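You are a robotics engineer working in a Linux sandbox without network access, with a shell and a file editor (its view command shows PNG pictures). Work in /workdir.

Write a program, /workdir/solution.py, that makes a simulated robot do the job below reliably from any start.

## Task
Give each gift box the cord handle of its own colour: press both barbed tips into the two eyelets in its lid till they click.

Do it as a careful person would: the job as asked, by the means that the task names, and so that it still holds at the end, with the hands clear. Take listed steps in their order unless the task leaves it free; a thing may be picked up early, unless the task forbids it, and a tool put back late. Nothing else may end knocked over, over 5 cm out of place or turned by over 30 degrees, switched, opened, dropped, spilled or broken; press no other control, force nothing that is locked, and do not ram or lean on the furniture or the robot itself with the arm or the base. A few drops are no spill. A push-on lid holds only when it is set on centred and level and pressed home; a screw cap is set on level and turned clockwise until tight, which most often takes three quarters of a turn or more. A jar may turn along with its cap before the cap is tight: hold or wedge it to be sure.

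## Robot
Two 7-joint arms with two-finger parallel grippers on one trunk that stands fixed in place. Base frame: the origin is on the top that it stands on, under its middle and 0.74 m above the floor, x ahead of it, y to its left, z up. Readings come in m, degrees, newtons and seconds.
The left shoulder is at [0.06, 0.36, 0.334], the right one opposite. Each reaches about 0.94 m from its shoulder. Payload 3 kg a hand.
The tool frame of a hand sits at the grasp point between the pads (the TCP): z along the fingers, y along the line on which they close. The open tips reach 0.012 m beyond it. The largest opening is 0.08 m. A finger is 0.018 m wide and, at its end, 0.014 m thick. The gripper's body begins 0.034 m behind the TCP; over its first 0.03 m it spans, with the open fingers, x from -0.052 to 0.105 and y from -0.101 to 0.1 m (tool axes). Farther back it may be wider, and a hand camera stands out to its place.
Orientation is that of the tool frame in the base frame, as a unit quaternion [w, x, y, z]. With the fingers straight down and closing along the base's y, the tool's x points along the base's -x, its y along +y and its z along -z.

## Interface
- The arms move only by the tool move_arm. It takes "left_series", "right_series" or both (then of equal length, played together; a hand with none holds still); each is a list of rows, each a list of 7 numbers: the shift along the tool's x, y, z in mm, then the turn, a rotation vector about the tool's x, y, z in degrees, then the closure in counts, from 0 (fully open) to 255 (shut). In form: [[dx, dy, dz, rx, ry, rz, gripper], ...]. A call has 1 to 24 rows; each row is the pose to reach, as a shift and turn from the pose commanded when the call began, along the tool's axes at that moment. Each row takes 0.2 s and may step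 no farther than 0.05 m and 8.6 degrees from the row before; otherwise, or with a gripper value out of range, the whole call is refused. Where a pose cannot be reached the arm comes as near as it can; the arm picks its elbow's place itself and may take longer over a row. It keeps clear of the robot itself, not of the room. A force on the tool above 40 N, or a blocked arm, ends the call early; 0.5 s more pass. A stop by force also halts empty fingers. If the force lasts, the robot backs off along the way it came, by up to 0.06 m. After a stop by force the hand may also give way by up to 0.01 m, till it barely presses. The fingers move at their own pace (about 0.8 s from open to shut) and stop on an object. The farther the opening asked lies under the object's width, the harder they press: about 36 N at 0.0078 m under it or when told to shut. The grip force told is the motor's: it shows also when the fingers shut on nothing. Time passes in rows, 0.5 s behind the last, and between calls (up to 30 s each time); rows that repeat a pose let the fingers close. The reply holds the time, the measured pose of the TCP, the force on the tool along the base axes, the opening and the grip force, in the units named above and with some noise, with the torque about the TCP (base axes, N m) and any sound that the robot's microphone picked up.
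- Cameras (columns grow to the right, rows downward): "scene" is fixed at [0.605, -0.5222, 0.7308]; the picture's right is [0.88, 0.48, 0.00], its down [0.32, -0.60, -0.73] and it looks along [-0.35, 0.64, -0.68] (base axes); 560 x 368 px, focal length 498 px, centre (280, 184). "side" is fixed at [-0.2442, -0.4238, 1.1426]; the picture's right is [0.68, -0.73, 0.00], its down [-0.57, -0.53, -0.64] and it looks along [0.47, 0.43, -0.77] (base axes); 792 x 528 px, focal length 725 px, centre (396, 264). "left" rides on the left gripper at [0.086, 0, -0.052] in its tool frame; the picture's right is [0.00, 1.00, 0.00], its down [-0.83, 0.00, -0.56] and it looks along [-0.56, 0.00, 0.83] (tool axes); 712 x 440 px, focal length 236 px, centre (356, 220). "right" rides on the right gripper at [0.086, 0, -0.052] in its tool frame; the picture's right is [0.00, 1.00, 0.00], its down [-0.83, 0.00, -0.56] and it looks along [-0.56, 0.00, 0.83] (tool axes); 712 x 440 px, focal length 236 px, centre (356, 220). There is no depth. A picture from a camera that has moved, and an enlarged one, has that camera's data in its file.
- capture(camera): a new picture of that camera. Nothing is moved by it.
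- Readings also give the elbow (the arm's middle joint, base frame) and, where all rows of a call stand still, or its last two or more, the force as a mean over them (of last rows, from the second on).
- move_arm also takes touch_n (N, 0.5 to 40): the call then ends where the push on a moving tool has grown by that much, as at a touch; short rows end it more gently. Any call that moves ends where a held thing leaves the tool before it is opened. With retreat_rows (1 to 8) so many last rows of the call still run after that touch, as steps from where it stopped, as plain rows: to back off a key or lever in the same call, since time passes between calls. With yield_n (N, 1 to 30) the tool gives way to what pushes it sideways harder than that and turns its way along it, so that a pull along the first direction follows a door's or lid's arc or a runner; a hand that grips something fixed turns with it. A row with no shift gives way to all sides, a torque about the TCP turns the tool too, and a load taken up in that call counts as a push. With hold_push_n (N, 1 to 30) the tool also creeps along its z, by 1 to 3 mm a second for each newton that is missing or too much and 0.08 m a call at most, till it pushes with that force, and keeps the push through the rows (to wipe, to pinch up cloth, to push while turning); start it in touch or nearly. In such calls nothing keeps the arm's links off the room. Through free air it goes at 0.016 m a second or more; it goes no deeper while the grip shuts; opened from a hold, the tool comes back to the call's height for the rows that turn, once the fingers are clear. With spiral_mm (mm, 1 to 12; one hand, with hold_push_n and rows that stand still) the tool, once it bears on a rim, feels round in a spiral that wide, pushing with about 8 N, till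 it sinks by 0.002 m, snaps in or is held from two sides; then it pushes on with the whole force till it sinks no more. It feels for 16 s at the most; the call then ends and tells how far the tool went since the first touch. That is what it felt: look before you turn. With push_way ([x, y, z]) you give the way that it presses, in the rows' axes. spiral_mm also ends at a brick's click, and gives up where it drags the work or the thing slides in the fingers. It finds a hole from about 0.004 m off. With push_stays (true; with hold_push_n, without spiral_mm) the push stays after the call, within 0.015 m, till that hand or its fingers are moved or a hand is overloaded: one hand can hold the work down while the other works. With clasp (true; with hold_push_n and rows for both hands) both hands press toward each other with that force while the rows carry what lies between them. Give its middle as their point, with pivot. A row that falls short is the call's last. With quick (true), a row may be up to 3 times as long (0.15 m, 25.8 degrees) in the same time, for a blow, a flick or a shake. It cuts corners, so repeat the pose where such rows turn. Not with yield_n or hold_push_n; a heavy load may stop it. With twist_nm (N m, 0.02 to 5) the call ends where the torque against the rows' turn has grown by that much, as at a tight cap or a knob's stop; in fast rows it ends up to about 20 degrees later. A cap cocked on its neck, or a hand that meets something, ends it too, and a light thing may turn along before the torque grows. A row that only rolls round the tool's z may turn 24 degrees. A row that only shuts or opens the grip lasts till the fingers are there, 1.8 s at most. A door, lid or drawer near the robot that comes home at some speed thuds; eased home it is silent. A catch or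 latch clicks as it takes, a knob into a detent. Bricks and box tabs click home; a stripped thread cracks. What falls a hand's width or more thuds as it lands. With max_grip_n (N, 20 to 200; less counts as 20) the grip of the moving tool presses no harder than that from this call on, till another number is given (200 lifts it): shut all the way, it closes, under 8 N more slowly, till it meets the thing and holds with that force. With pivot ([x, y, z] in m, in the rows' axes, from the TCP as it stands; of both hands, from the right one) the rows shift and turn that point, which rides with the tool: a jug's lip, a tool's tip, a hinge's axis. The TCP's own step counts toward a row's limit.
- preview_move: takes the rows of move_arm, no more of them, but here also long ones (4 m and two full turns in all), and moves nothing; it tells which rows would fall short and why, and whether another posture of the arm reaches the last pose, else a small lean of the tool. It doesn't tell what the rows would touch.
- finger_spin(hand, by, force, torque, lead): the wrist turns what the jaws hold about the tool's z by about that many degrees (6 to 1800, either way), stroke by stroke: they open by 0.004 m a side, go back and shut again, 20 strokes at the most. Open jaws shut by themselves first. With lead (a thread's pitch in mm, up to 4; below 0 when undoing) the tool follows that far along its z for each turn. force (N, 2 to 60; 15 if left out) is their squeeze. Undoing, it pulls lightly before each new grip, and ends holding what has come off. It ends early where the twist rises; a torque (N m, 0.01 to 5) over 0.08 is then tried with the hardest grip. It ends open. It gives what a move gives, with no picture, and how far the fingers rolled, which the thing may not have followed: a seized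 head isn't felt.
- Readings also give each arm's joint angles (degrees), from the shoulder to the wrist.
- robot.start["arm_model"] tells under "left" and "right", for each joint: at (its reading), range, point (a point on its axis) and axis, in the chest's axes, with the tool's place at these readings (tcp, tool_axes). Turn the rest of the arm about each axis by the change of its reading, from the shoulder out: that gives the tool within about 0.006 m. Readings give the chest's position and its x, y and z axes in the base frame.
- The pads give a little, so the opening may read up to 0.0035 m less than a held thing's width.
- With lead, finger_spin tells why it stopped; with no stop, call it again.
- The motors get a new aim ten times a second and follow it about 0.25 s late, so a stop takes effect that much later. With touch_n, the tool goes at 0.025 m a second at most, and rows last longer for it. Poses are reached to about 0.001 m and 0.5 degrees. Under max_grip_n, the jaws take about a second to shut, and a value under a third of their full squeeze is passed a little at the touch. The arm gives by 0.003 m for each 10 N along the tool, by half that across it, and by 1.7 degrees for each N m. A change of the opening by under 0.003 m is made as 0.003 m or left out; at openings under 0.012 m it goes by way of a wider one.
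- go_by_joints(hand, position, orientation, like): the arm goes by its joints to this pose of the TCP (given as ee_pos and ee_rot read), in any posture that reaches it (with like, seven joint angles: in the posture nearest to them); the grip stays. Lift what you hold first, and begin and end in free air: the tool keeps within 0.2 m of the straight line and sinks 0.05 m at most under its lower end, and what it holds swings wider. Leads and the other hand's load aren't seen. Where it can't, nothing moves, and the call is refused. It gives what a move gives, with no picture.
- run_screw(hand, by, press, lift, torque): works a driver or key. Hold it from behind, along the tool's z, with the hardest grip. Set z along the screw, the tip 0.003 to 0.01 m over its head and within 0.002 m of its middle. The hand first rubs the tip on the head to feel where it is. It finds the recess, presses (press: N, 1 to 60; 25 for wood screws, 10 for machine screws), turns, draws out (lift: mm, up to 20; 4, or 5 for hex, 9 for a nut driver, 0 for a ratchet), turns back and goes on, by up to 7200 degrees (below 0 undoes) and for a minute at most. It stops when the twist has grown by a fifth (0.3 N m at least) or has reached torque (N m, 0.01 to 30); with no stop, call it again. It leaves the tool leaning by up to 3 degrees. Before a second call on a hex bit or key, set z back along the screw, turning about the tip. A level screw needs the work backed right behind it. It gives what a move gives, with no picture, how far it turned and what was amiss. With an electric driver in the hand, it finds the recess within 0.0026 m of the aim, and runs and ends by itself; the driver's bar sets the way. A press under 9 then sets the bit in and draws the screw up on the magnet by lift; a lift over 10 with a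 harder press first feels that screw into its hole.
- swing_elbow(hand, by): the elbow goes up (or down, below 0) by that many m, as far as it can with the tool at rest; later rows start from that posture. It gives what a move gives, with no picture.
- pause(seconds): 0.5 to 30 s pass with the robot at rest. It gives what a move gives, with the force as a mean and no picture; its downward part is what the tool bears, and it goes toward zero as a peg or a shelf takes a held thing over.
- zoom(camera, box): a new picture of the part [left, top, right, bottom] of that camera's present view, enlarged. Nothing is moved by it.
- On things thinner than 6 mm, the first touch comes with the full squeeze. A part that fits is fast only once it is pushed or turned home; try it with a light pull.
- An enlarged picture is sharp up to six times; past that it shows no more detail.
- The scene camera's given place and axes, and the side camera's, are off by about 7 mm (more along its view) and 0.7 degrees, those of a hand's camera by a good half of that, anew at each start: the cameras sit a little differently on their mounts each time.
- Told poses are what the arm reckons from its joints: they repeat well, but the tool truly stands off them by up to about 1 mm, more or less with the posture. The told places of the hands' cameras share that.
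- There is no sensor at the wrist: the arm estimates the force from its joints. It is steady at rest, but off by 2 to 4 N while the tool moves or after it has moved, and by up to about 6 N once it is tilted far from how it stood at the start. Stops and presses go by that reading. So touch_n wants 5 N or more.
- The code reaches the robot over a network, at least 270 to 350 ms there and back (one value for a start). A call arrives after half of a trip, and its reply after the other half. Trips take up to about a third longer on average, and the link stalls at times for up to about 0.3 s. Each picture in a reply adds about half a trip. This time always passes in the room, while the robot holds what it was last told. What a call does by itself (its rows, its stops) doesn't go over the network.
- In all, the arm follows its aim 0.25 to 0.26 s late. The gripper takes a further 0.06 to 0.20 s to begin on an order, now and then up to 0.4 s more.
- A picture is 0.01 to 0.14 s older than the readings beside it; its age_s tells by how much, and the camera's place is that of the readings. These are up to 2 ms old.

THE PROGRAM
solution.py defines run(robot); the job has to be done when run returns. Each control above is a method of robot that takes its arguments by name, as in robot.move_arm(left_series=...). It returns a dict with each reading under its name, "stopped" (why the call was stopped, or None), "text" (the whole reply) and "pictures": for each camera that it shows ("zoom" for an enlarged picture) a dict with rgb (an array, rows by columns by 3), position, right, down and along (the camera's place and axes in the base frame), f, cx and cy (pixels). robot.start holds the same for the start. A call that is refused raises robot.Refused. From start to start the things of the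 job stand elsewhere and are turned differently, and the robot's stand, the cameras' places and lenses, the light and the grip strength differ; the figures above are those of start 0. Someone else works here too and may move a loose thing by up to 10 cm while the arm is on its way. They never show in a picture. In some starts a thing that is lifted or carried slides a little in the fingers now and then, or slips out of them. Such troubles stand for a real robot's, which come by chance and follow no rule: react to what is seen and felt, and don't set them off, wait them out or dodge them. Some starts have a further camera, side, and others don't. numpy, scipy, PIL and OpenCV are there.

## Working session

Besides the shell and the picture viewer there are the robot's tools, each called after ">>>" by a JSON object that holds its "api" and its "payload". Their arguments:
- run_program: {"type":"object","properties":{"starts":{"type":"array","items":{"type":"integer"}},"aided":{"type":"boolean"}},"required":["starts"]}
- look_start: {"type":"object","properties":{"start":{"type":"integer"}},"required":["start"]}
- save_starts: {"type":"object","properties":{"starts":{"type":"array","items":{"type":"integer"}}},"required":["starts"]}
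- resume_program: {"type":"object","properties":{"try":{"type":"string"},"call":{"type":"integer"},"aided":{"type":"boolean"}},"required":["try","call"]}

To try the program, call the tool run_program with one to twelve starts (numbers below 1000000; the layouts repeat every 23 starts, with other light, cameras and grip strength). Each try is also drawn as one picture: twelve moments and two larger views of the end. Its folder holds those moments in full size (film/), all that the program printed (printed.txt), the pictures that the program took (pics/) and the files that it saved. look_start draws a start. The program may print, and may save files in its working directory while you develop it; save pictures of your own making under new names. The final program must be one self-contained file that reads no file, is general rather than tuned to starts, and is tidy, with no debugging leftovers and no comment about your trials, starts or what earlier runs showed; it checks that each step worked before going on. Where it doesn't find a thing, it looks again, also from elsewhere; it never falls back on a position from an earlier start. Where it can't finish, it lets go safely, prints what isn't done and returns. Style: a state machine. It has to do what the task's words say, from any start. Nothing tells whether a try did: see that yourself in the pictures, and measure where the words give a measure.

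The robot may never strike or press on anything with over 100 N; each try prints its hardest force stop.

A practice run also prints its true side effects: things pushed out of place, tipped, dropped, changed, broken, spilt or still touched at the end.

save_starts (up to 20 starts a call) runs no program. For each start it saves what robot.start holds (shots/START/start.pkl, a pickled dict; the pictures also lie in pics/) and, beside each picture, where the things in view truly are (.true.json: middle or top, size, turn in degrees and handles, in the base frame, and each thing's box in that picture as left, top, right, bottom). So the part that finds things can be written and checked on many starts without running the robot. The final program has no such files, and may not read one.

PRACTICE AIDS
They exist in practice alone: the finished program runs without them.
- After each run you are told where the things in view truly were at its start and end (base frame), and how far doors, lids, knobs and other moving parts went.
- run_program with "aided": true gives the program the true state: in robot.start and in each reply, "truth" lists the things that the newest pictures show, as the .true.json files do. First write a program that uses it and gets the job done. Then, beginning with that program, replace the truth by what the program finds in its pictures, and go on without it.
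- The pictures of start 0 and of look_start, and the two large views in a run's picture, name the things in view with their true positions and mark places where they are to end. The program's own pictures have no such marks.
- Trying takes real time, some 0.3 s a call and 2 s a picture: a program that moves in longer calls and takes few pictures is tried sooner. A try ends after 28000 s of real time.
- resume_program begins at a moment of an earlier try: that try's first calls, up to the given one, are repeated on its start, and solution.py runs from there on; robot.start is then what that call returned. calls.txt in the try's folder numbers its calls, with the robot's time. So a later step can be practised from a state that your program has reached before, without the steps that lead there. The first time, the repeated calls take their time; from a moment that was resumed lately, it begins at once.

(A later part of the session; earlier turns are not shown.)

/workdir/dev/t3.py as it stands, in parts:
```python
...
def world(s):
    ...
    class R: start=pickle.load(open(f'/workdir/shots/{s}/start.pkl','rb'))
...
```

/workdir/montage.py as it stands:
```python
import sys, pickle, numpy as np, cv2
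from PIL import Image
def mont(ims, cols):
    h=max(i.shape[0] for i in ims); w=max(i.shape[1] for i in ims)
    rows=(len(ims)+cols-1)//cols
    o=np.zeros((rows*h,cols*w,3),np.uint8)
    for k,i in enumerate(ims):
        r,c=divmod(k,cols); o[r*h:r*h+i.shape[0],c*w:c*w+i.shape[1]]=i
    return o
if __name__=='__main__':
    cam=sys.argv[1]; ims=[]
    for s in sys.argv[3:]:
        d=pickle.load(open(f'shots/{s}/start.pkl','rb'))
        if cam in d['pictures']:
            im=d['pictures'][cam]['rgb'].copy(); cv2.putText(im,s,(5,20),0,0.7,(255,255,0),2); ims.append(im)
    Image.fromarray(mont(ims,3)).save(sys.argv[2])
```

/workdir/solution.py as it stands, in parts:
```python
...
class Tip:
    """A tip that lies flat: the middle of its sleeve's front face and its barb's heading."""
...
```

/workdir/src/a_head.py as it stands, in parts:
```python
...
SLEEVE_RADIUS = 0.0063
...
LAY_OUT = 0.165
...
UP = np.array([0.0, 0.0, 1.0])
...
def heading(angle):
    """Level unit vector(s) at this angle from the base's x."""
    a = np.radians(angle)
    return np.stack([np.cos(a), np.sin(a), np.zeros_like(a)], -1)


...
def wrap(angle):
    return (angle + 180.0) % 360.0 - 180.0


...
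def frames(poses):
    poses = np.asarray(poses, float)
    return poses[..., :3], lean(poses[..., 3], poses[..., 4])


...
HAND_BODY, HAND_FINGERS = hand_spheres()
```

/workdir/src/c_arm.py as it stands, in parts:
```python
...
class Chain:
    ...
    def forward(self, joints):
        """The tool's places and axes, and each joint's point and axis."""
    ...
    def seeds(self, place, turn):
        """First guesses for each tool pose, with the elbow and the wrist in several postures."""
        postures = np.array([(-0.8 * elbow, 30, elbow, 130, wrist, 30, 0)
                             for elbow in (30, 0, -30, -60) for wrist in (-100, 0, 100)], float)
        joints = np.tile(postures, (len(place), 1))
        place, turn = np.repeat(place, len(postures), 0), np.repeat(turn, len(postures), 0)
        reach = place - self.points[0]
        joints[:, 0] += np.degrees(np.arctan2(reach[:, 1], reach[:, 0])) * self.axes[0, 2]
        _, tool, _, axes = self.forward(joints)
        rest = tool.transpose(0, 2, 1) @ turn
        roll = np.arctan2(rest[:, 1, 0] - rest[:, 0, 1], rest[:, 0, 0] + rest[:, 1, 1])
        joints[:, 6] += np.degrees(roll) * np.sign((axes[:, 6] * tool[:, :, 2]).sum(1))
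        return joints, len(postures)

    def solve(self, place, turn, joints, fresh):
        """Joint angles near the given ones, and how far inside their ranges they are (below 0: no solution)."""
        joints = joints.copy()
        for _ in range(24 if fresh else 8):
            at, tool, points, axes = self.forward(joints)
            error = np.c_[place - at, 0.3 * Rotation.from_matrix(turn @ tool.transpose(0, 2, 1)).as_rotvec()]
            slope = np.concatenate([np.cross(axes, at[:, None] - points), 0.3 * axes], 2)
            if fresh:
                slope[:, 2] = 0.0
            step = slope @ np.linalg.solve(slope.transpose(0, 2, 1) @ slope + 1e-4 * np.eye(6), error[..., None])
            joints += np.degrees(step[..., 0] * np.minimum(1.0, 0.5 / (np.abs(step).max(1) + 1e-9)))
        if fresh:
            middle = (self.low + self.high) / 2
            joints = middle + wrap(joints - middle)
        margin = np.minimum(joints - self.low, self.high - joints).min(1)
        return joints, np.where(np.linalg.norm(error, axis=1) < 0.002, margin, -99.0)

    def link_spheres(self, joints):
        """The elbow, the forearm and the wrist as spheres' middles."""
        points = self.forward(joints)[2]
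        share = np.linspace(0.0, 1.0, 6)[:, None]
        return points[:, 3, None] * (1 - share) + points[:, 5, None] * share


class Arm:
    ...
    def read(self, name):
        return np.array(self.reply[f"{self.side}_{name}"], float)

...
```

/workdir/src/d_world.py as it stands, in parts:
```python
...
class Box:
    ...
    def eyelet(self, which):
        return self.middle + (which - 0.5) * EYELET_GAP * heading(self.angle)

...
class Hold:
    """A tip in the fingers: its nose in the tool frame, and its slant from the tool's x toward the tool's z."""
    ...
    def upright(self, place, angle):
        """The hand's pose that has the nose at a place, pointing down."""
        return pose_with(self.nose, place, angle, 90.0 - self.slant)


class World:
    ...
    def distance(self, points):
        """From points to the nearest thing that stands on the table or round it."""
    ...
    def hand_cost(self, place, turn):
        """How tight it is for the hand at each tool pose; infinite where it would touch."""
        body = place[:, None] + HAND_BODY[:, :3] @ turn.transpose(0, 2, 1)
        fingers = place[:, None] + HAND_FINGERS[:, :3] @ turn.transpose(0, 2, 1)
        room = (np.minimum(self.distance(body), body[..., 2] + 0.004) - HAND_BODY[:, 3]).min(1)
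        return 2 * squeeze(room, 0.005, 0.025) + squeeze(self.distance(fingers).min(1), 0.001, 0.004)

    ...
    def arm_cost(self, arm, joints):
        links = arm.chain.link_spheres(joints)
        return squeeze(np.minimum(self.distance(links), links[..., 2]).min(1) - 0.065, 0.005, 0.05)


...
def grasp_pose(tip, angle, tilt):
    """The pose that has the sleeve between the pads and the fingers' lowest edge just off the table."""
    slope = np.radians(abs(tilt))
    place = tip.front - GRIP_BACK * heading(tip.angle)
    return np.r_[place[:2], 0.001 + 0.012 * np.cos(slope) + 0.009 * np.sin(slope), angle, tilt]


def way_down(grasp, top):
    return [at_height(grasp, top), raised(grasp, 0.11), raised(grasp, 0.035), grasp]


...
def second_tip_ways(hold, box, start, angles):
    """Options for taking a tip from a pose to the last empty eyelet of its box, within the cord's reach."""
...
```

```bash
cd /workdir && cat dev/data.py dev/t3.py dev/g1.py dev/t2.py mp.py; ls runs; nproc; free -g
```

```text
import pickle,cv2,glob,numpy as np
from PIL import Image
import sys; sys.path.insert(0,'/workdir')
from montage import mont
np.set_printoptions(precision=4,suppress=True,linewidth=200)
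def load(s):
    f=glob.glob(f'/workdir/runs/01[01]_start{s}/log.pkl')[0]; L=pickle.load(open(f,'rb'))
    for l in L: l[2]['rgb']=cv2.imdecode(l[2]['rgb'],-1)
    return L
def show(ims,cols,scale=1.0,labels=None):
    ims=[cv2.resize(i,None,fx=scale,fy=scale,interpolation=cv2.INTER_AREA if scale<1 else cv2.INTER_LINEAR) for i in ims]
    if labels:
        for i,l in zip(ims,labels): cv2.putText(i,str(l),(4,14),0,0.5,(255,255,0),1)
    Image.fromarray(mont(ims,cols)).save('/tmp/m.png')
import sys,time; sys.path.insert(0,'/workdir/dev')
from data import *
for f in('a_head','b_view','c_arm','d_world'): exec(open(f'/workdir/src/{f}.py').read())
np.set_printoptions(precision=2,suppress=True,linewidth=200)
M=pickle.load(open('/workdir/dev/mounts.pkl','rb'))
def world(s):
    L=load(s); vs=[View(l[2],M[s,'right']) for l in L[:5]]
    W=World(); W.boxes=[b for b in [find_box(vs[3],h) or find_box(vs[1],h) or find_box(vs[2],h) for h in vivid_hues(vs[0])] if b]
    for b in W.boxes:
        for v in vs[1:]: settle_on_eyelets(v,b,0.015)
    W.chart_foot=max(b.corners()[:,0].max() for b in W.boxes)
    for b in W.boxes:
        t,c=find_tips(vs[0],b,W.boxes,np.array([0.15,0,0]),0.4,0.0015); W.tips+=[x for x in t if x.front[0]<W.chart_foot]; W.cords[b]=c
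    class R: start=pickle.load(open(f'/workdir/shots/{s}/start.pkl','rb'))
    return W,[Arm(R,x) for x in('right','left')]
if __name__=='__main__':
  for s in map(int,sys.argv[1:]):
    W,arms=world(s)
    for b in W.boxes:
        t0=time.time(); lo=lay_outs(W,arms,b); t1=time.time()
        print(s,'box',b.hue,b.middle[:2],round(b.angle),[(w,a,round(float(c),1)) for w,a,c in lo[:5]],round(t1-t0,1))
        for t in W.tips:
            if t.box is b:
                t0=time.time(); pl=plan_first_grasp(W,arms,t,lo); o=''
                for p in pl:
                    q=plan_first_tip(W,p.arm,Hold.of(t,*frames(p.poses[3])),b,lo)[0]
                    o+=' | %s th%.0f c%.1f beta %.0f out %.0f c%.1f'%(p.arm.side[0],-p.poses[3,4],p.cost,q.poses[5,3],bearing(q.poses[0,:2]-q.poses[4,:2])%360,q.cost)
                if not pl: o='ANY '+str([(p.arm.side[0],p.poses[3,3:].round(),round(p.cost,1)) for p in plan_any_grasp(W,arms,t)[:2]])
                print('     tip',t.front[:2],round(t.angle),'unc',int(t.uncovered),'bl %.1f'%blocked_fingers(W,t),o,round(time.time()-t0,1))

import pickle
np.set_printoptions(precision=4, suppress=True, linewidth=200)
def run(robot):
    LOG=[]
    W=World(); arms=[Arm(robot,s) for s in('right','left')]
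    def travel(arm,q):
        for way in route(W,arm,q):
            ok=all(arm.swing_to(x) for x in way)
            print(arm.side,arm.reply['time_s'],'way',len(way),ok,'want',q.round(0),'got',arm.joints,arm.reply['stopped'])
            if ok: return True
    def shot(arm,tag,*a):
        v=arm.look(*a); LOG.append((arm.side,tag,v.picture,robot.pause(seconds=0.5)['truth'] if tag=='over' else None))
    for a in arms:
        p=a.pose; p[2]=0.45; p[0]-=0.06; print(a.follow([p]),a.pose,a.reply['time_s'])
    for a in arms[::-1]: print(a.swing_to(PARK_JOINTS),a.pose,a.reply['time_s'])
    for a in arms:
        pl=rate(W,a,[[looking_at(np.array([0.34,0,0]),0.44,az,-20)] for az in(0,15,-15)],0)
        travel(a,pl[0].joints[0]); shot(a,'over')
        T=LOG[-1][3]
        W.boxes=[Box(0,np.r_[t['centre'][:2],LID_Z],t['yaw']) for t in T if 'gift' in t['name']]
        W.chart_foot=max(b.corners()[:,0].max() for b in W.boxes)
        mid=np.mean([b.middle for b in W.boxes],0)
        for az,tilt,d in((0,15,0.2),(55,-15,0.27),(0,-25,0.2),(-55,-15,0.27)):
            pl=rate(W,a,[[looking_at(mid,d+dd,az+da,tilt)] for dd in(0,0.04) for da in(0,10,-10)],0)
            if not pl: print('no view',az,tilt); continue
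            travel(a,pl[0].joints[0]); shot(a,'cal')
        tips=[t for t in T if 'tip' in t['name']]
        for t in tips[(a.side=='left')::3]:
            c=np.array(t['centre']); az=wrap(t['yaw']+90); az=az if abs(az)<90 else wrap(az+180)
            pl=rate(W,a,[[looking_at(c,0.2,az+da,-34)] for da in(180,0,90)],0)
            if pl: travel(a,pl[0].joints[0]); shot(a,'tip',c,0.08)
        travel(a,PARK_JOINTS)
    for l in LOG: l[2]['rgb']=cv2.imencode('.png',l[2]['rgb'])[1]
    pickle.dump(LOG,open('log.pkl','wb'))
import sys,time; sys.path.insert(0,'/workdir/dev')
from data import *
for f in('a_head','b_view','c_arm','d_world'): exec(open(f'/workdir/src/{f}.py').read())
M={}
for s in range(12):
    L=load(s); EE=[]
    for side in('right','left'):
        Ls=[l for l in L if l[0]==side]; T=Ls[0][3]; t0=time.time()
        vs=[View(l[2],np.zeros(6)) for l in Ls[:5]]
        boxes=[find_box(vs[3],h) or find_box(vs[1],h) or find_box(vs[2],h) for h in vivid_hues(vs[0])]; boxes=[b for b in boxes if b]
        E=np.array([b.eyelet(k) for b in boxes for k in(0,1)])
        m=fit_mount(vs,E); M[s,side]=m
        vs=[View(l[2],m) for l in Ls[:5]]
        P=np.array([[ (lambda p: p if p is not None else [np.nan]*3)(find_eyelet(v,e,0.018)) for e in E] for v in vs])
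        mu=np.nanmean(P,0); sd=np.sqrt(np.nanmean((P-mu)[...,:2]**2)); 
        gaps=np.linalg.norm(mu[::2]-mu[1::2],axis=1); cen=(mu[::2]+mu[1::2])/2
        err=[min((c[:2]-t['centre'][:2] for t in T if 'gift' in t['name']),key=np.linalg.norm) for c in cen]
        for b in boxes:
            for v in vs[1:]: settle_on_eyelets(v,b,0.015)
        te=[]
        for b in boxes:
            tips,cord=find_tips(vs[0],b,boxes,np.array([0.15,0,0]),0.4,0.0015)
            for t in tips:
                tt=min((x for x in T if 'tip' in x['name']),key=lambda x:np.linalg.norm(t.front-0.006*heading(t.angle)-x['centre']))
                d=t.front-0.006*heading(t.angle)-tt['centre']; te.append('%.2f/%.0f,%.0f,%.0f'%(t.score,d@heading(t.angle)*1000,d@heading(t.angle+90)*1000,wrap(t.angle-tt['yaw']-90)))
            te.append('|')
        print(s,side[0],(m[:3]*1000).round(1),np.degrees(m[3:]).round(2),'n',np.isfinite(P[...,0]).sum(),'sd %.2f'%(sd*1000),(gaps*1000).round(1),(np.mean(err,0)*1000).round(1),round(time.time()-t0,1)); print('     ',' '.join(te))
pickle.dump(M,open('/workdir/dev/mounts.pkl','wb'))
import sys,glob,numpy as np,cv2,os
from PIL import Image
from montage import mont
# usage: mp.py rundir cols scale [ids...]
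d=sys.argv[1]; cols=int(sys.argv[2]); sc=float(sys.argv[3]); ids=sys.argv[4:]
fs=sorted(glob.glob(d+'/pics/*.png'))
if ids and '-' in ids[0]:
    a,b=map(int,ids[0].split('-')); fs=[f for f in fs if a<=int(os.path.basename(f).split('_')[0])<=b]
elif ids: fs=[f for f in fs if int(os.path.basename(f).split('_')[0]) in list(map(int,ids))]
else: fs=[f for f in fs if not os.path.basename(f).startswith('000')]
ims=[]
for f in fs:
    im=np.array(Image.open(f).convert('RGB')); s=sc*712/im.shape[1]
    im=cv2.resize(im,None,fx=s,fy=s,interpolation=cv2.INTER_AREA)
    cv2.putText(im,os.path.basename(f)[:-4],(5,18),0,0.55,(255,255,0),2); ims.append(im)
Image.fromarray(mont(ims,cols)).save('/tmp/m.png'); print(len(ims))
002_start0
003_start0
004_start0
005_start0
006_start0
007_start0
008_start0
009_start0
010_start0
010_start5
011_start1
011_start10
011_start11
011_start2
011_start3
011_start4
011_start6
011_start7
011_start8
011_start9
2
               total        used        free      shared  buff/cache   available
Mem:               3           0           3           0           0           3
Swap:              0           0           0
```

View /workdir/start0/pics/000_scene.png

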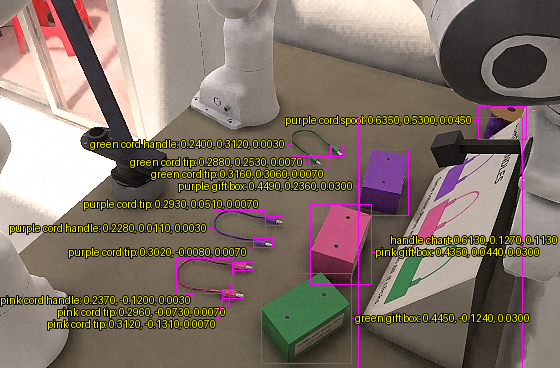

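View /workdir/start0/pics/000_side.png

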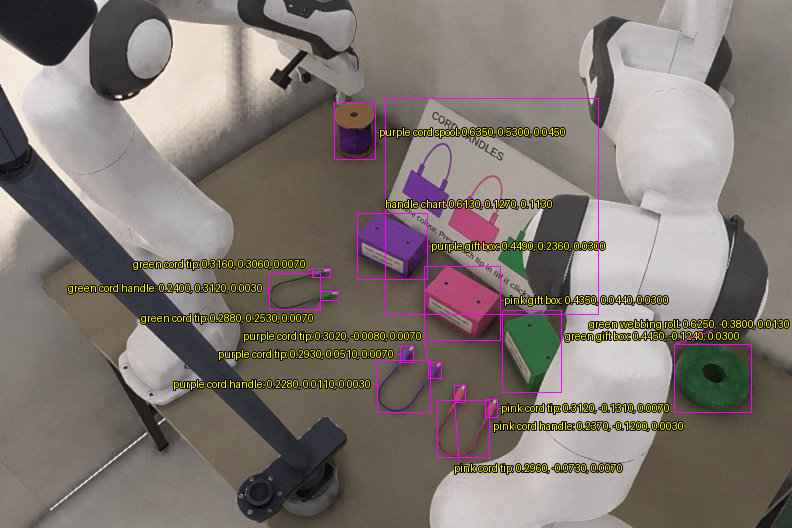

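```bash
cd /workdir && python - <<'EOF'
import re
p='src/c_arm.py'; s=open(p).read()
old=s[s.index('    def solve(self'):s.index('    def link_spheres')]
new='''    def solve(self, place, turn, joints, fresh):
        """Joint angles near the given ones, and how far inside their ranges they are (below 0: no solution).

        A fresh posture also uses the elbow's freedom to get away from the joints' limits.
        """
        middle, span = (self.low + self.high) / 2, (self.high - self.low) / 2
        for left in range(26 if fresh else 7, 0, -1):
            at, tool, points, axes = self.forward(joints)
            error = np.c_[place - at, 0.3 * Rotation.from_matrix(turn @ tool.transpose(0, 2, 1)).as_rotvec()]
            slope = np.concatenate([np.cross(axes, at[:, None] - points), 0.3 * axes], 2)
            wish = np.zeros_like(joints)
            if fresh:
                joints = middle + wrap(joints - middle)
            if fresh and left > 4:
                wish = np.radians(np.sign(middle - joints) * np.clip(np.abs(joints - middle) - span + 45, 0, 45)) / 2
                wish[:, 2] -= np.radians(joints[:, 2]) / 25
            error_left = error - np.einsum("nj,njk->nk", wish, slope)
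            inner = slope.transpose(0, 2, 1) @ slope + 1e-4 * np.eye(6)
            step = wish + (slope @ np.linalg.solve(inner, error_left[..., None]))[..., 0]
            joints = joints + np.degrees(step * np.minimum(1.0, 0.5 / (np.abs(step).max(1, keepdims=True) + 1e-9)))
        margin = (span - np.abs(joints - middle)).min(1)
        return joints, np.where(np.linalg.norm(error, axis=1) < 0.002, margin, -99.0)

'''
s=s.replace(old,new)
s=s.replace("for elbow in (30, 0, -30, -60) for wrist in (-100, 0, 100)]","for elbow in (35, 0, -35) for wrist in (-110, 0, 110)]")
open(p,'w').write(s)
EOF
cat dev/t4.py; time python dev/t3.py 0 1 2
```

```text
from t3 import *
W,arms=world(0); W.boxes=[]; W.chart_foot=0.6
a=arms[0]
def static(poses):
    poses=np.array(poses); p,R=frames(poses); q,n=a.chain.seeds(p,R); q,m=a.chain.solve(np.repeat(p,n,0),np.repeat(R,n,0),q,True)
    ac=W.arm_cost(a,q).reshape(-1,n); hc=W.hand_cost(p,R); m=m.reshape(-1,n); q=q.reshape(-1,n,7)
    out=[]
    for i in range(len(poses)):
        k=np.argmax(np.where(np.isfinite(ac[i]),m[i],m[i]-50)); j=np.argmin(np.minimum(q[i,k]-a.chain.low,a.chain.high-q[i,k]))
        out.append('   H ' if not np.isfinite(hc[i]) else '   A ' if not np.isfinite(ac[i,k]) and m[i,k]>0 else '%3d/%d'%(m[i,k],j+1) if m[i,k]>0 else '   . ')
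    return ' '.join(out)
als=range(-180,180,20)
for th in(38,):
  print('grasp',th,' '*3,' '.join('%5d'%x for x in als))
  for x in(0.15,0.22,0.3,0.38):
    for y in(-0.2,-0.1,0,0.1,0.2,0.35):
        print('%5.2f %5.2f '%(x,y),static([grasp_pose(Tip(None,np.array([x,y,0.0065]),al),al+180,-th) for al in als]))
bs=range(-120,121,15)
for t in(50,):
  print('ins',t,' '*5,' '.join('%5d'%x for x in bs))
  for x in(0.33,0.45):
    for y in(-0.3,-0.2,-0.1,0,0.1,0.2,0.3):
        print('%5.2f %5.2f '%(x,y),static([[x,y,0.08,b,t] for b in bs]))
0 box -81.5 [0.45 0.24] 101 [(0, 180, 1.4), (1, 210, 1.5), (1, 135, 1.6), (1, 120, 1.6), (1, 105, 1.8)] 0.9
     tip [0.3  0.05] 8 unc 0 bl 0.0  | r th40 c1.8 beta 0 out 210 c1.7 | l th40 c2.3 beta -75 out 105 c2.1 1.0
     tip [ 0.31 -0.01] 8 unc 0 bl 0.0  | l th40 c2.1 beta -75 out 105 c2.1 | r th40 c1.9 beta 0 out 210 c1.7 1.0
0 box -23.5 [0.44 0.04] 96 [(0, 195, 4.6)] 0.7
     tip [ 0.32 -0.13] 14 unc 1 bl 0.0 ANY [('l', array([14.,  0.]), np.float64(0.0)), ('l', array([ 14., -14.]), np.float64(0.1))] 0.3
     tip [ 0.3  -0.07] 14 unc 1 bl 0.0  | r th45 c6.9 beta 60 out 195 c5.3 0.4
0 box 132.5 [ 0.45 -0.13] 63 [(0, 195, 2.0), (0, 210, 2.0)] 0.7
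     tip [0.32 0.3 ] -29 unc 0 bl 0.0  | r th45 c5.1 beta 120 out 210 c4.4 0.4
     tip [0.29 0.25] -28 unc 0 bl 0.0  | r th45 c5.1 beta 120 out 210 c4.4 0.4
1 box -79.5 [0.42 0.1 ] 118 [(1, 150, 2.2), (1, 165, 2.2), (1, 135, 2.4)] 0.7
     tip [ 0.33 -0.02] -18 unc 0 bl 0.0  | r th40 c2.8 beta 60 out 150 c2.7 | l th40 c3.5 beta -120 out 135 c3.4 0.6
     tip [ 0.31 -0.08] -15 unc 0 bl 0.0  | l th40 c3.4 beta -120 out 135 c3.4 | r th40 c2.9 beta 60 out 150 c2.7 0.6
1 box -22.5 [ 0.41 -0.06] 101 [(1, 210, 3.6)] 0.8
     tip [ 0.25 -0.13] 33 unc 1 bl 0.0  | l th40 c5.2 beta 60 out 210 c5.1 0.2
     tip [ 0.28 -0.19] 32 unc 1 bl 0.0  | l th40 c5.2 beta 60 out 210 c5.1 0.2
1 box 130.5 [ 0.45 -0.28] 76 [(0, 165, 1.4), (0, 180, 1.4), (0, 195, 1.4), (0, 210, 1.4), (0, 225, 1.5)] 1.0
     tip [ 0.25 -0.01] 25 unc 0 bl 0.5  | l th34 c2.2 beta -60 out 165 c2.0 | r th34 c3.8 beta 60 out 240 c3.2 1.0
     tip [0.22 0.04] 31 unc 0 bl 1.0 ANY [('r', array([211.,   0.]), np.float64(0.0)), ('r', array([211.,  14.]), np.float64(0.1))] 0.1
2 box -82.5 [0.47 0.21] 85 [(1, 180, 1.5), (1, 165, 1.5), (1, 150, 1.6), (1, 135, 1.6), (1, 120, 1.7)] 0.9
     tip [0.29 0.01] 14 unc 1 bl 0.0  | l th40 c2.5 beta -60 out 120 c2.4 | r th40 c1.8 beta 30 out 180 c1.7 0.9
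     tip [ 0.31 -0.05] 16 unc 1 bl 0.0  | l th40 c2.5 beta -60 out 120 c2.4 | r th34 c2.8 beta -30 out 165 c2.3 0.9
2 box -25.5 [0.43 0.05] 72 [(0, 165, 2.8), (0, 150, 4.1), (0, 195, 4.4)] 0.8
     tip [ 0.34 -0.16] -6 unc 1 bl 0.0  | l th40 c3.7 beta 60 out 165 c3.6 | r th34 c6.2 beta -60 out 195 c5.2 0.5
     tip [ 0.34 -0.1 ] -7 unc 1 bl 0.0  | l th40 c3.7 beta 60 out 165 c3.6 | r th40 c5.5 beta -60 out 150 c5.2 0.5
2 box 134.5 [ 0.44 -0.13] 74 [(0, 210, 2.1), (0, 225, 2.2), (0, 240, 2.3), (0, 255, 2.4), (1, 180, 3.8)] 1.0
     tip [0.29 0.13] 5 unc 0 bl 0.0  | r th40 c2.8 beta 90 out 255 c2.7 | l th34 c4.7 beta -60 out 240 c3.4 1.1
     tip [0.29 0.19] 6 unc 0 bl 0.0  | r th40 c2.8 beta 90 out 255 c2.7 0.7
real	0m20.220s
user	0m20.171s
sys	0m0.168s
```

```bash
cd /workdir/dev && python t4.py
```

```text
grasp 38      -180  -160  -140  -120  -100   -80   -60   -40   -20     0    20    40    60    80   100   120   140   160
 0.15 -0.20    8/4  12/4  12/4  13/4  12/4  11/4   9/4   5/4   9/6    .     .     .     .     .    2/4   9/4  13/6   5/4
 0.15 -0.10   19/4  24/4  27/4    H     H     H     H     H     H     H     H    6/4    .     .    6/4  14/4  16/6  15/4
 0.15  0.00   33/4  39/4  43/4  46/4  46/4    H     H     H     H     H     H     H     H     H   17/5  26/4  22/4  27/4
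 0.15  0.10   49/4  56/4  59/2  57/2  57/2  58/2  60/2  55/4    H     H     H     H     H     H     H     H   36/4  42/4
 0.15  0.20   56/2  51/2  47/2  43/2  42/2  43/2  46/2  51/2  56/2  58/4  52/4  50/6  32/5  20/5  30/5  50/6  52/4  58/2
 0.15  0.35   34/2    .     .     .     .     .     .     .   30/2  40/2  46/2  49/2  47/2  42/6  46/2  49/2  47/2  42/2
 0.22 -0.20   17/4  19/4  20/4  20/4  18/4  15/4  12/4   8/4  17/4   4/4    .     .     .    3/4  11/4  14/6  10/4  14/4
 0.22 -0.10   27/4  31/4  33/4  34/4  33/4  30/4    H     H     H     H   12/4   7/5    .    9/4  15/4  22/6  17/4  22/4
 0.22  0.00   40/4  45/4  49/4  51/4  51/4  48/4    H     H     H     H     H     H     H    9/5  25/4  27/6  28/4  34/4
 0.22  0.10   55/4  59/2  56/2  55/2  55/2  56/2  59/2  56/4  48/4    H     H     H     H   13/5  33/5  38/4  41/4  48/4
 0.22  0.20   53/2  48/2  43/2  39/2  39/2  41/2  45/2  51/2  56/2  59/4  53/4  50/5  27/5  21/5  39/5  52/4  57/4  57/2
 0.22  0.35   26/2    .     .     .     .     .     .     .   31/2  40/2  45/2  47/2  45/2  39/6  45/2  47/2  44/2  38/2
 0.30 -0.20   29/4  30/4  31/4  29/4  27/4  22/4  18/4  13/4  17/4  10/4   2/5    .    7/4  15/4  18/6  16/4  21/4  25/4
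 0.30 -0.10   38/4  41/4  43/4  43/4  40/4  36/4  31/4  25/4  20/4  23/4  17/5    .    4/5  18/4  27/4  22/4  27/4  33/4
 0.30  0.00   50/4  55/4  58/4  59/4  58/2  54/4  47/4  41/4  34/4  31/4  31/4  14/5   6/5  22/5  34/2  31/4  37/4  43/4
 0.30  0.10   58/2  54/2  51/2  50/2  51/2  53/2  57/2  59/2  51/4  44/4  43/4  28/5  15/5  23/5  43/4  43/4  49/4  57/4
 0.30  0.20   47/2  41/2  35/2  32/2  33/2  37/2  43/2  49/2  54/2  58/2  57/4  44/5  26/5  30/5  53/5  58/4  57/2  53/2
 0.30  0.35     .     .     .     .     .     .     .     .   28/2  38/2  43/2  45/2  42/2  37/7  45/2  44/2  39/2  30/2
 0.38 -0.20   42/4  44/4  43/4  41/4  37/4  31/4  26/4  21/4  24/4  17/4    .    5/5  19/4  27/4  22/4  28/4  33/4  38/4
 0.38 -0.10   51/4  54/4  55/4  54/4  50/4  45/4  38/4  32/4  28/4  29/4  15/5   3/5  17/5  29/4  28/4  32/4  39/4  45/4
 0.38  0.00   59/2  57/2  55/2  55/2  57/2  60/2  54/4  46/4  40/4  37/4  31/5  13/5  15/5  34/5  38/4  41/4  48/4  55/4
 0.38  0.10   51/2  47/2  44/2  43/2  45/2  49/2  53/2  58/2  56/4  50/4  49/6  25/5  20/5  35/5  49/4  52/4  59/4  56/2
 0.38  0.20   39/2  30/2  15/2    .   15/2  30/2  38/2  46/2  51/2  55/2  57/2  42/5  29/5  41/5  57/2  55/2  51/2  46/2
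 0.38  0.35     .     .     .     .     .     .     .     .   22/2  35/2  40/2  41/2  38/2  31/2  40/7  38/2  31/2    . 
ins 50        -120  -105   -90   -75   -60   -45   -30   -15     0    15    30    45    60    75    90   105   120
 0.33 -0.30   26/4  22/4  17/4  12/4   7/4   2/4   8/4   2/4    .     .     .     .    0/4   4/4   8/4  13/4  18/4
 0.33 -0.20   35/7  31/7  26/7  21/7  16/7  13/4  12/6  14/4   7/4   1/4    .    1/4   3/4   5/4   8/4  13/4  18/4
 0.33 -0.10   38/7  34/7  29/7  24/7  18/7  15/1  13/1  12/4  21/4  15/4   5/5    .    9/5  13/4  16/4  18/4  22/4
 0.33  0.00   40/7  36/7  31/7  25/7  18/7  11/7   6/7  17/1  20/4  31/4  19/5    .    0/5  19/5  27/4  28/4  31/4
 0.33  0.10   41/7  35/7  29/7  22/7  15/7   8/7   2/7    .     .    9/7  28/5   7/5   4/5  15/5  35/5  42/4  43/4
 0.33  0.20     .     .   16/7  11/7   6/7   1/7    .     .     .    2/6  30/7  15/5  15/5  18/5  36/5  56/4  58/4
 0.33  0.30     .     .     .     .     .    1/7   5/7    .     .    0/7   4/7  28/5  22/7  25/5  44/5  56/2  54/2
 0.45 -0.30   27/7  21/7  15/7  10/7  18/4  18/6  23/4  16/4    .     .   15/5  17/4  19/4  22/4  27/4  33/4  39/4
 0.45 -0.20   31/7  25/7  19/7  13/7   8/7   6/7  19/6  27/4  18/7    .     .   19/5  22/4  24/4  27/4  32/4  38/4
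 0.45 -0.10   34/7  28/7  22/7  15/7   8/7   3/7   2/7  21/6  30/5  13/5   0/5   6/5  26/5  31/4  31/4  36/4  42/4
 0.45  0.00   34/7  28/7  22/7  15/7   7/7   1/7    .    1/6  27/6  25/5   4/5   6/5  18/5  38/5  41/4  43/4  49/4
 0.45  0.10   29/2  22/7  15/7   9/7   3/7    .     .     .    4/6  31/6  15/5  14/5  16/5  33/5  53/4  54/4  60/4
 0.45  0.20     .     .     .     .    3/7  13/7  16/7  11/7    .   28/6  28/5  20/7  20/5  34/5  56/5  58/2  56/2
 0.45  0.30     .     .     .     .     .     .   14/7  22/7  28/2  32/2  27/6  32/2  32/5  44/6  48/2  47/2  44/2
```

```bash
cd /workdir/dev && cat > t6.py <<'EOF'
from t3 import *
def static(W,a,poses):
    poses=np.array(poses); p,R=frames(poses); q,n=a.chain.seeds(p,R); q,m=a.chain.solve(np.repeat(p,n,0),np.repeat(R,n,0),q,True)
    ac=W.arm_cost(a,q).reshape(-1,n); m=m.reshape(-1,n); q=q.reshape(-1,n,7)
    out=[]
    for i in range(len(poses)):
        k=np.argmax(np.where(np.isfinite(ac[i]),m[i],m[i]-50)); j=np.argmin(np.minimum(q[i,k]-a.chain.low,a.chain.high-q[i,k]))
        out.append('   A ' if not np.isfinite(ac[i,k]) and m[i,k]>0 else '%3d/%d'%(m[i,k],j+1) if m[i,k]>0 else '   . ')
    return ' '.join(out)
for s in map(int,sys.argv[1:]):
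    W,arms=world(s); bs=list(range(-135,136,15))
    print(s,' '*12,' '.join('%5d'%x for x in bs))
    for b in W.boxes:
        t=Tip(b,np.array([0.2,0,SLEEVE_RADIUS]),0); H=Hold.of(t,*frames(grasp_pose(t,180.,-40.)))
        for w in(0,1):
            poses=np.array([H.upright(b.eyelet(w)-0.012*UP,x) for x in bs]); p,R=frames(poses)
            body = p[:, None] + HAND_BODY[:, :3] @ R.transpose(0, 2, 1)
            room=(np.minimum(W.distance(body), body[..., 2] + 0.004) - HAND_BODY[:, 3]).min(1)
            print(b.eyelet(w)[:2],'room',' '.join('%5d'%(1000*x) for x in room))
            for a in arms: print(' '*14,a.side[0],static(W,a,poses))
EOF
python t6.py 0
```

```text
0               -135  -120  -105   -90   -75   -60   -45   -30   -15     0    15    30    45    60    75    90   105   120   135
[0.46 0.2 ] room   -31   -20   -11    -4    -1    -5     3    24    28    28    28    28    12    -9   -22   -22   -11   -20   -31
               r    .     .     .     .     .    2/7  12/7  16/7  11/7    .   27/6  28/5  20/7  20/5  35/5  57/5  58/2  55/2  50/2
               l  46/4  40/4  34/4  28/4  24/4  22/4  20/5    .     .   18/7  27/4  18/6   6/7   8/7  13/7  19/7  25/7  31/7  36/7
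[0.44 0.27] room   -18    -8     0     8    22    30    28    28    28    28    28    28    28    15    -4    -4    -1    -8   -18
               r    .     .     .     .     .     .    5/7  16/7  24/7  30/7  33/2  21/6  30/5  26/5  38/5  54/2  52/2  49/2  44/2
               l  43/4  38/4  32/4  26/4  20/4  19/4  15/4  11/5    .    4/5  17/4  24/4  13/4   9/7  12/7  17/7  23/7  29/7  34/7
[0.44 0.01] room   -16    -5    -3    -2    -4    -3    11    28    28    28    28    28    28    18   -13   -26   -26   -14   -16
               r  40/7  34/7  29/7  22/7  16/7   9/7   2/7    .     .   24/6  27/7   7/5   4/5  15/5  36/5  40/4  42/4  48/4  56/4
               l  54/4  47/4  41/4  38/4  36/5  16/5   4/5   5/5  26/7  28/6   2/6    .    3/7   9/7  16/7  23/7  29/7  35/7  41/7
[0.43 0.08] room    -9    -9   -22   -22     3    28    28    28    28    28    28    28    27     6    -3    -6    -4    -3    -9
               r  36/2  32/7  25/7  19/7  13/7   7/7   0/7    .     .    7/6  35/7  15/5    .   13/5  31/5  47/6  48/4  54/4  62/2
               l  47/4  40/4  34/4  30/4  29/4  22/5   2/5    .   18/7  33/4  14/6   2/7   5/7  10/7  17/7  24/7  30/7  35/7  40/7
[ 0.43 -0.16] room    -6    -1    -3    -6    -1    28    28    28    28    28    28    28    30    30    30    21    12     3    -6
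               r  38/7  34/7  28/7  22/7  16/7  10/7   7/7   8/6  28/4  22/4   6/5    .   10/5  20/4  23/4  24/4  30/4  36/4  43/4
               l  58/2  62/2  58/4  54/5  29/5  15/5  17/5  24/5  15/6    .     .     .     .    6/7   4/7   5/7    .     .     . 
[ 0.46 -0.09] room   -35   -24   -15   -26   -26   -18     0    22    28    28    24     2    -5    -1    -3    -7   -15   -24   -35
               r  38/7  34/7  28/7  21/7  14/7   8/7   3/7   1/7  19/6  31/5  13/5   0/5   7/5  27/5  31/4  33/4  38/4  45/4  52/7
               l  59/2  61/4  54/4  52/4  35/5  16/5  10/5  14/5  33/6   5/6    .     .     .    2/7   8/7  13/7  19/7  24/7  21/2
```

```bash
cd /workdir/dev && cat > t7.py <<'EOF'
from t3 import *
W,arms=world(0); box=W.boxes[1]
for which in (0,1):
  for angle in (180,):
    e=box.eyelet(which); box.seated[which]=True
    tip=Tip(box,(e+LAY_OUT*heading(angle))*[1,1,0]+SLEEVE_RADIUS*UP,angle)
    g=grasp_pose(tip,angle+180.,-40.)
    for path,c,_ in second_tip_ways(Hold.of(tip,*frames(g)),box,g,[0,15]):
        P=np.array(way_down(g,0.24)+path); p,R=frames(P); print(which,angle,P[-1],'hand',W.hand_cost(p,R))
        for a in arms:
            q,n=a.chain.seeds(p[3:4],R[3:4]); q,m=a.chain.solve(np.repeat(p[3:4],n,0),np.repeat(R[3:4],n,0),q,True)
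            j=q[m.argmax()][None]; print(a.side,m)
            for k in range(3,len(P)):
                j,m=a.chain.solve(p[k:k+1],R[k:k+1],j,False); print('    ',j[0].round(),m.round(),W.arm_cost(a,j))
    box.seated[which]=False
EOF
python t7.py | head -100
```

```text
0 180 [ 0.37  0.08  0.14  0.   50.  ] hand [0.   0.   0.   1.91 0.   0.   0.   0.   0.   0.   0.   0.  ]
right [45.68 45.86 46.86 45.95 46.73 47.86 45.63 47.72 48.93]
     [ 71.  35. -22. 125.  48.  64.  11.] [49.] [0.]
     [ 73.  24. -26. 128.  42.  68.  17.] [46.] [0.]
     [ 84.  12. -32. 135.  26.  50.  32.] [39.] [0.]
     [ 92.  12. -37. 139.   6.  29.  51.] [35.] [0.]
     [109.  21. -55. 139. -26.  15.  83.] [35.] [0.]
     [127.  41. -74. 136. -44.   9. 109.] [10.] [0.]
     [122.  50. -68. 134. -42.   3. 115.] [4.] [0.15]
     [120.  57. -64. 132. -41.  -0. 118.] [1.] [0.75]
     [134.  44. -72. 140. -43.   9. 115.] [4.] [0.]
left [44.29 43.89 44.87 44.   44.75 45.87 43.67 45.74 46.94]
     [ 70.  34. -23. 127.  47.  63.  10.] [47.] [0.]
     [ 73.  23. -27. 130.  41.  68.  16.] [44.] [0.]
     [ 83.   5. -35. 142.  22.  47.  31.] [32.] [0.]
     [ 84.   0. -37. 152.  -8.  25.  54.] [22.] [0.]
     [ 80.   2. -41. 152. -72.  17. 109.] [10.] [0.]
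     [  83.   -3.  -40.  152. -108.   34.  141.] [-22.] [0.]
     [  84.   11.  -40.  148. -116.   30.  157.] [-38.] [0.]
     [  83.   20.  -37.  145. -121.   29.  168.] [-49.] [0.]
     [  92.   -2.  -42.  157. -108.   39.  149.] [-30.] [0.]
0 180 [ 0.37  0.06  0.14 15.   50.  ] hand [0.   0.   0.   1.91 0.   0.   0.   0.   0.   0.   0.38 0.  ]
right [45.68 45.86 46.86 45.95 46.73 47.86 45.63 47.72 48.93]
     [ 71.  35. -22. 125.  48.  64.  11.] [49.] [0.]
     [ 73.  24. -26. 128.  42.  68.  17.] [46.] [0.]
     [ 84.  12. -32. 134.  25.  51.  29.] [40.] [0.]
     [ 91.  11. -36. 140.   6.  28.  43.] [34.] [0.]
     [109.  21. -56. 142. -24.   7.  70.] [32.] [0.]
     [127.  49. -77. 142. -32. -14.  91.] [19.] [0.07]
     [123.  59. -70. 140. -28. -19.  95.] [14.] [inf]
     [121.  65. -66. 138. -24. -22.  98.] [11.] [inf]
     [136.  54. -76. 149. -28. -16.  95.] [17.] [0.38]
left [44.29 43.89 44.87 44.   44.75 45.87 43.67 45.74 46.94]
     [ 70.  34. -23. 127.  47.  63.  10.] [47.] [0.]
     [ 73.  23. -27. 130.  41.  68.  16.] [44.] [0.]
     [ 83.   5. -35. 143.  23.  47.  34.] [31.] [0.]
     [ 84.   1. -37. 151.  -9.  25.  62.] [23.] [0.]
     [ 83.   2. -40. 151. -63.  23. 113.] [6.] [0.]
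     [ 87.   0. -40. 149. -88.  43. 139.] [-20.] [0.]
     [ 87.  13. -40. 147. -93.  36. 150.] [-31.] [0.]
     [ 86.  22. -38. 144. -96.  32. 158.] [-39.] [0.]
     [ 94.   4. -39. 152. -85.  44. 146.] [-27.] [0.]
1 180 [ 0.38  0.01  0.14  0.   50.  ] hand [0.   0.   0.   1.91 0.   0.   0.   0.   0.   0.   0.17 0.  ]
right [44.56 55.77 56.86 45.56 56.66 57.89 51.73 57.68 58.93]
     [ 73.  40. -21. 115.  50.  66.  17.] [59.] [0.]
     [ 75.  30. -24. 118.  45.  71.  22.] [56.] [0.]
     [ 87.  16. -33. 129.  29.  52.  33.] [45.] [0.]
     [ 96.  12. -41. 139.   8.  29.  50.] [35.] [0.]
     [115.  20. -63. 145. -27.  11.  82.] [29.] [0.]
     [132.  46. -83. 147. -41.  -3. 106.] [13.] [0.]
     [126.  56. -74. 145. -38. -10. 112.] [7.] [0.74]
     [123.  63. -69. 143. -35. -14. 115.] [4.] [inf]
     [140.  50. -80. 152. -39.  -3. 112.] [7.] [0.02]
left [35.19 34.01 34.93 34.23 34.87 35.9  33.91 35.83 36.98]
     [ 70.  30. -26. 137.  46.  60.   3.] [37.] [0.]
     [ 73.  17. -32. 141.  37.  64.  11.] [33.] [0.]
     [ 82.   1. -37. 148.  18.  46.  31.] [26.] [0.]
     [ 82.   0. -35. 152.  -8.  25.  54.] [22.] [0.]
     [ 85.   6. -41. 148. -64.  17. 105.] [14.] [0.]
     [ 92.   8. -44. 142. -96.  31. 138.] [-19.] [0.]
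     [  91.   20.  -42.  139. -103.   26.  151.] [-32.] [0.]
     [  90.   28.  -40.  136. -107.   24.  160.] [-41.] [0.]
     [100.   9. -44. 147. -96.  34. 145.] [-26.] [0.]
1 180 [ 0.38 -0.01  0.14 15.   50.  ] hand [0.   0.   0.   1.91 0.   0.   0.   0.   0.   0.   0.   0.  ]
right [44.56 55.77 56.86 45.56 56.66 57.89 51.73 57.68 58.93]
     [ 73.  40. -21. 115.  50.  66.  17.] [59.] [0.]
     [ 75.  30. -24. 118.  45.  71.  22.] [56.] [0.]
     [ 87.  16. -32. 129.  28.  53.  30.] [45.] [0.]
     [ 95.  12. -40. 140.   8.  28.  42.] [34.] [0.]
     [113.  19. -63. 147. -26.   3.  69.] [27.] [0.]
     [128.  51. -81. 152. -28. -24.  84.] [9.] [0.09]
     [122.  60. -71. 150. -22. -30.  88.] [3.] [inf]
     [119.  67. -66. 148. -18. -33.  91.] [-0.] [inf]
     [136.  56. -78. 159. -21. -27.  87.] [6.] [0.46]
left [35.19 34.01 34.93 34.23 34.87 35.9  33.91 35.83 36.98]
     [ 70.  30. -26. 137.  46.  60.   3.] [37.] [0.]
     [ 73.  17. -32. 141.  37.  64.  11.] [33.] [0.]
     [ 82.   0. -37. 148.  19.  45.  34.] [26.] [0.]
     [ 82.   1. -35. 151.  -9.  25.  63.] [23.] [0.]
     [ 85.   7. -38. 146. -56.  23. 110.] [9.] [0.]
     [ 93.  11. -40. 139. -76.  40. 134.] [-15.] [0.]
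     [ 92.  21. -40. 137. -79.  34. 142.] [-23.] [0.]
     [ 91.  29. -38. 135. -81.  30. 148.] [-29.] [0.]
     [ 98.  14. -38. 141. -74.  42. 140.] [-21.] [0.]
```

```bash
cd /workdir && ls runs/007_start0/pics runs/008_start0/pics runs/009_start0/pics | grep -v json | tr '\n' ' '; python mp.py runs/007_start0 3 0.7; cat runs/007_start0/calls.txt | cut -c1-150 | head -70
```

```text
runs/007_start0/pics: 000_left.png 000_right.png 000_scene.png 000_side.png 013_zoom.png 018_zoom.png 019_right.png 021_zoom.png 022_zoom.png 025_zoom.png 034_zoom.png 040_right.png 042_zoom.png  runs/008_start0/pics: 026_zoom.png 057_zoom.png  runs/009_start0/pics: 027_zoom.png 033_zoom.png 038_zoom.png 043_zoom.png 047_zoom.png 052_zoom.png 057_zoom.png 062_zoom.png 066_zoom.png 071_zoom.png 076_zoom.png 081_zoom.png 085_zoom.png 090_zoom.png 095_zoom.png 097_zoom.png 9
1 1.9 s move_arm
2 4.7 s move_arm
3 8.0 s go_by_joints
4 9.4 s move_arm
5 11.4 s move_arm
6 13.4 s move_arm
7 15.9 s move_arm
8 21.5 s go_by_joints
9 24.3 s pause
10 24.6 s zoom
11 26.1 s move_arm
12 27.3 s move_arm
13 29.3 s move_arm
14 29.6 s zoom
15 30.1 s capture
16 31.5 s move_arm
17 31.8 s zoom
18 32.3 s zoom
19 33.8 s move_arm
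20 34.1 s zoom
21 35.7 s move_arm
22 37.1 s move_arm
23 38.5 s move_arm
24 40.0 s move_arm
25 41.4 s move_arm
26 42.8 s move_arm
27 44.2 s move_arm
28 44.5 s zoom
29 46.3 s move_arm
30 47.6 s move_arm
31 49.0 s move_arm
32 51.2 s move_arm
33 51.5 s capture
34 52.0 s zoom
```

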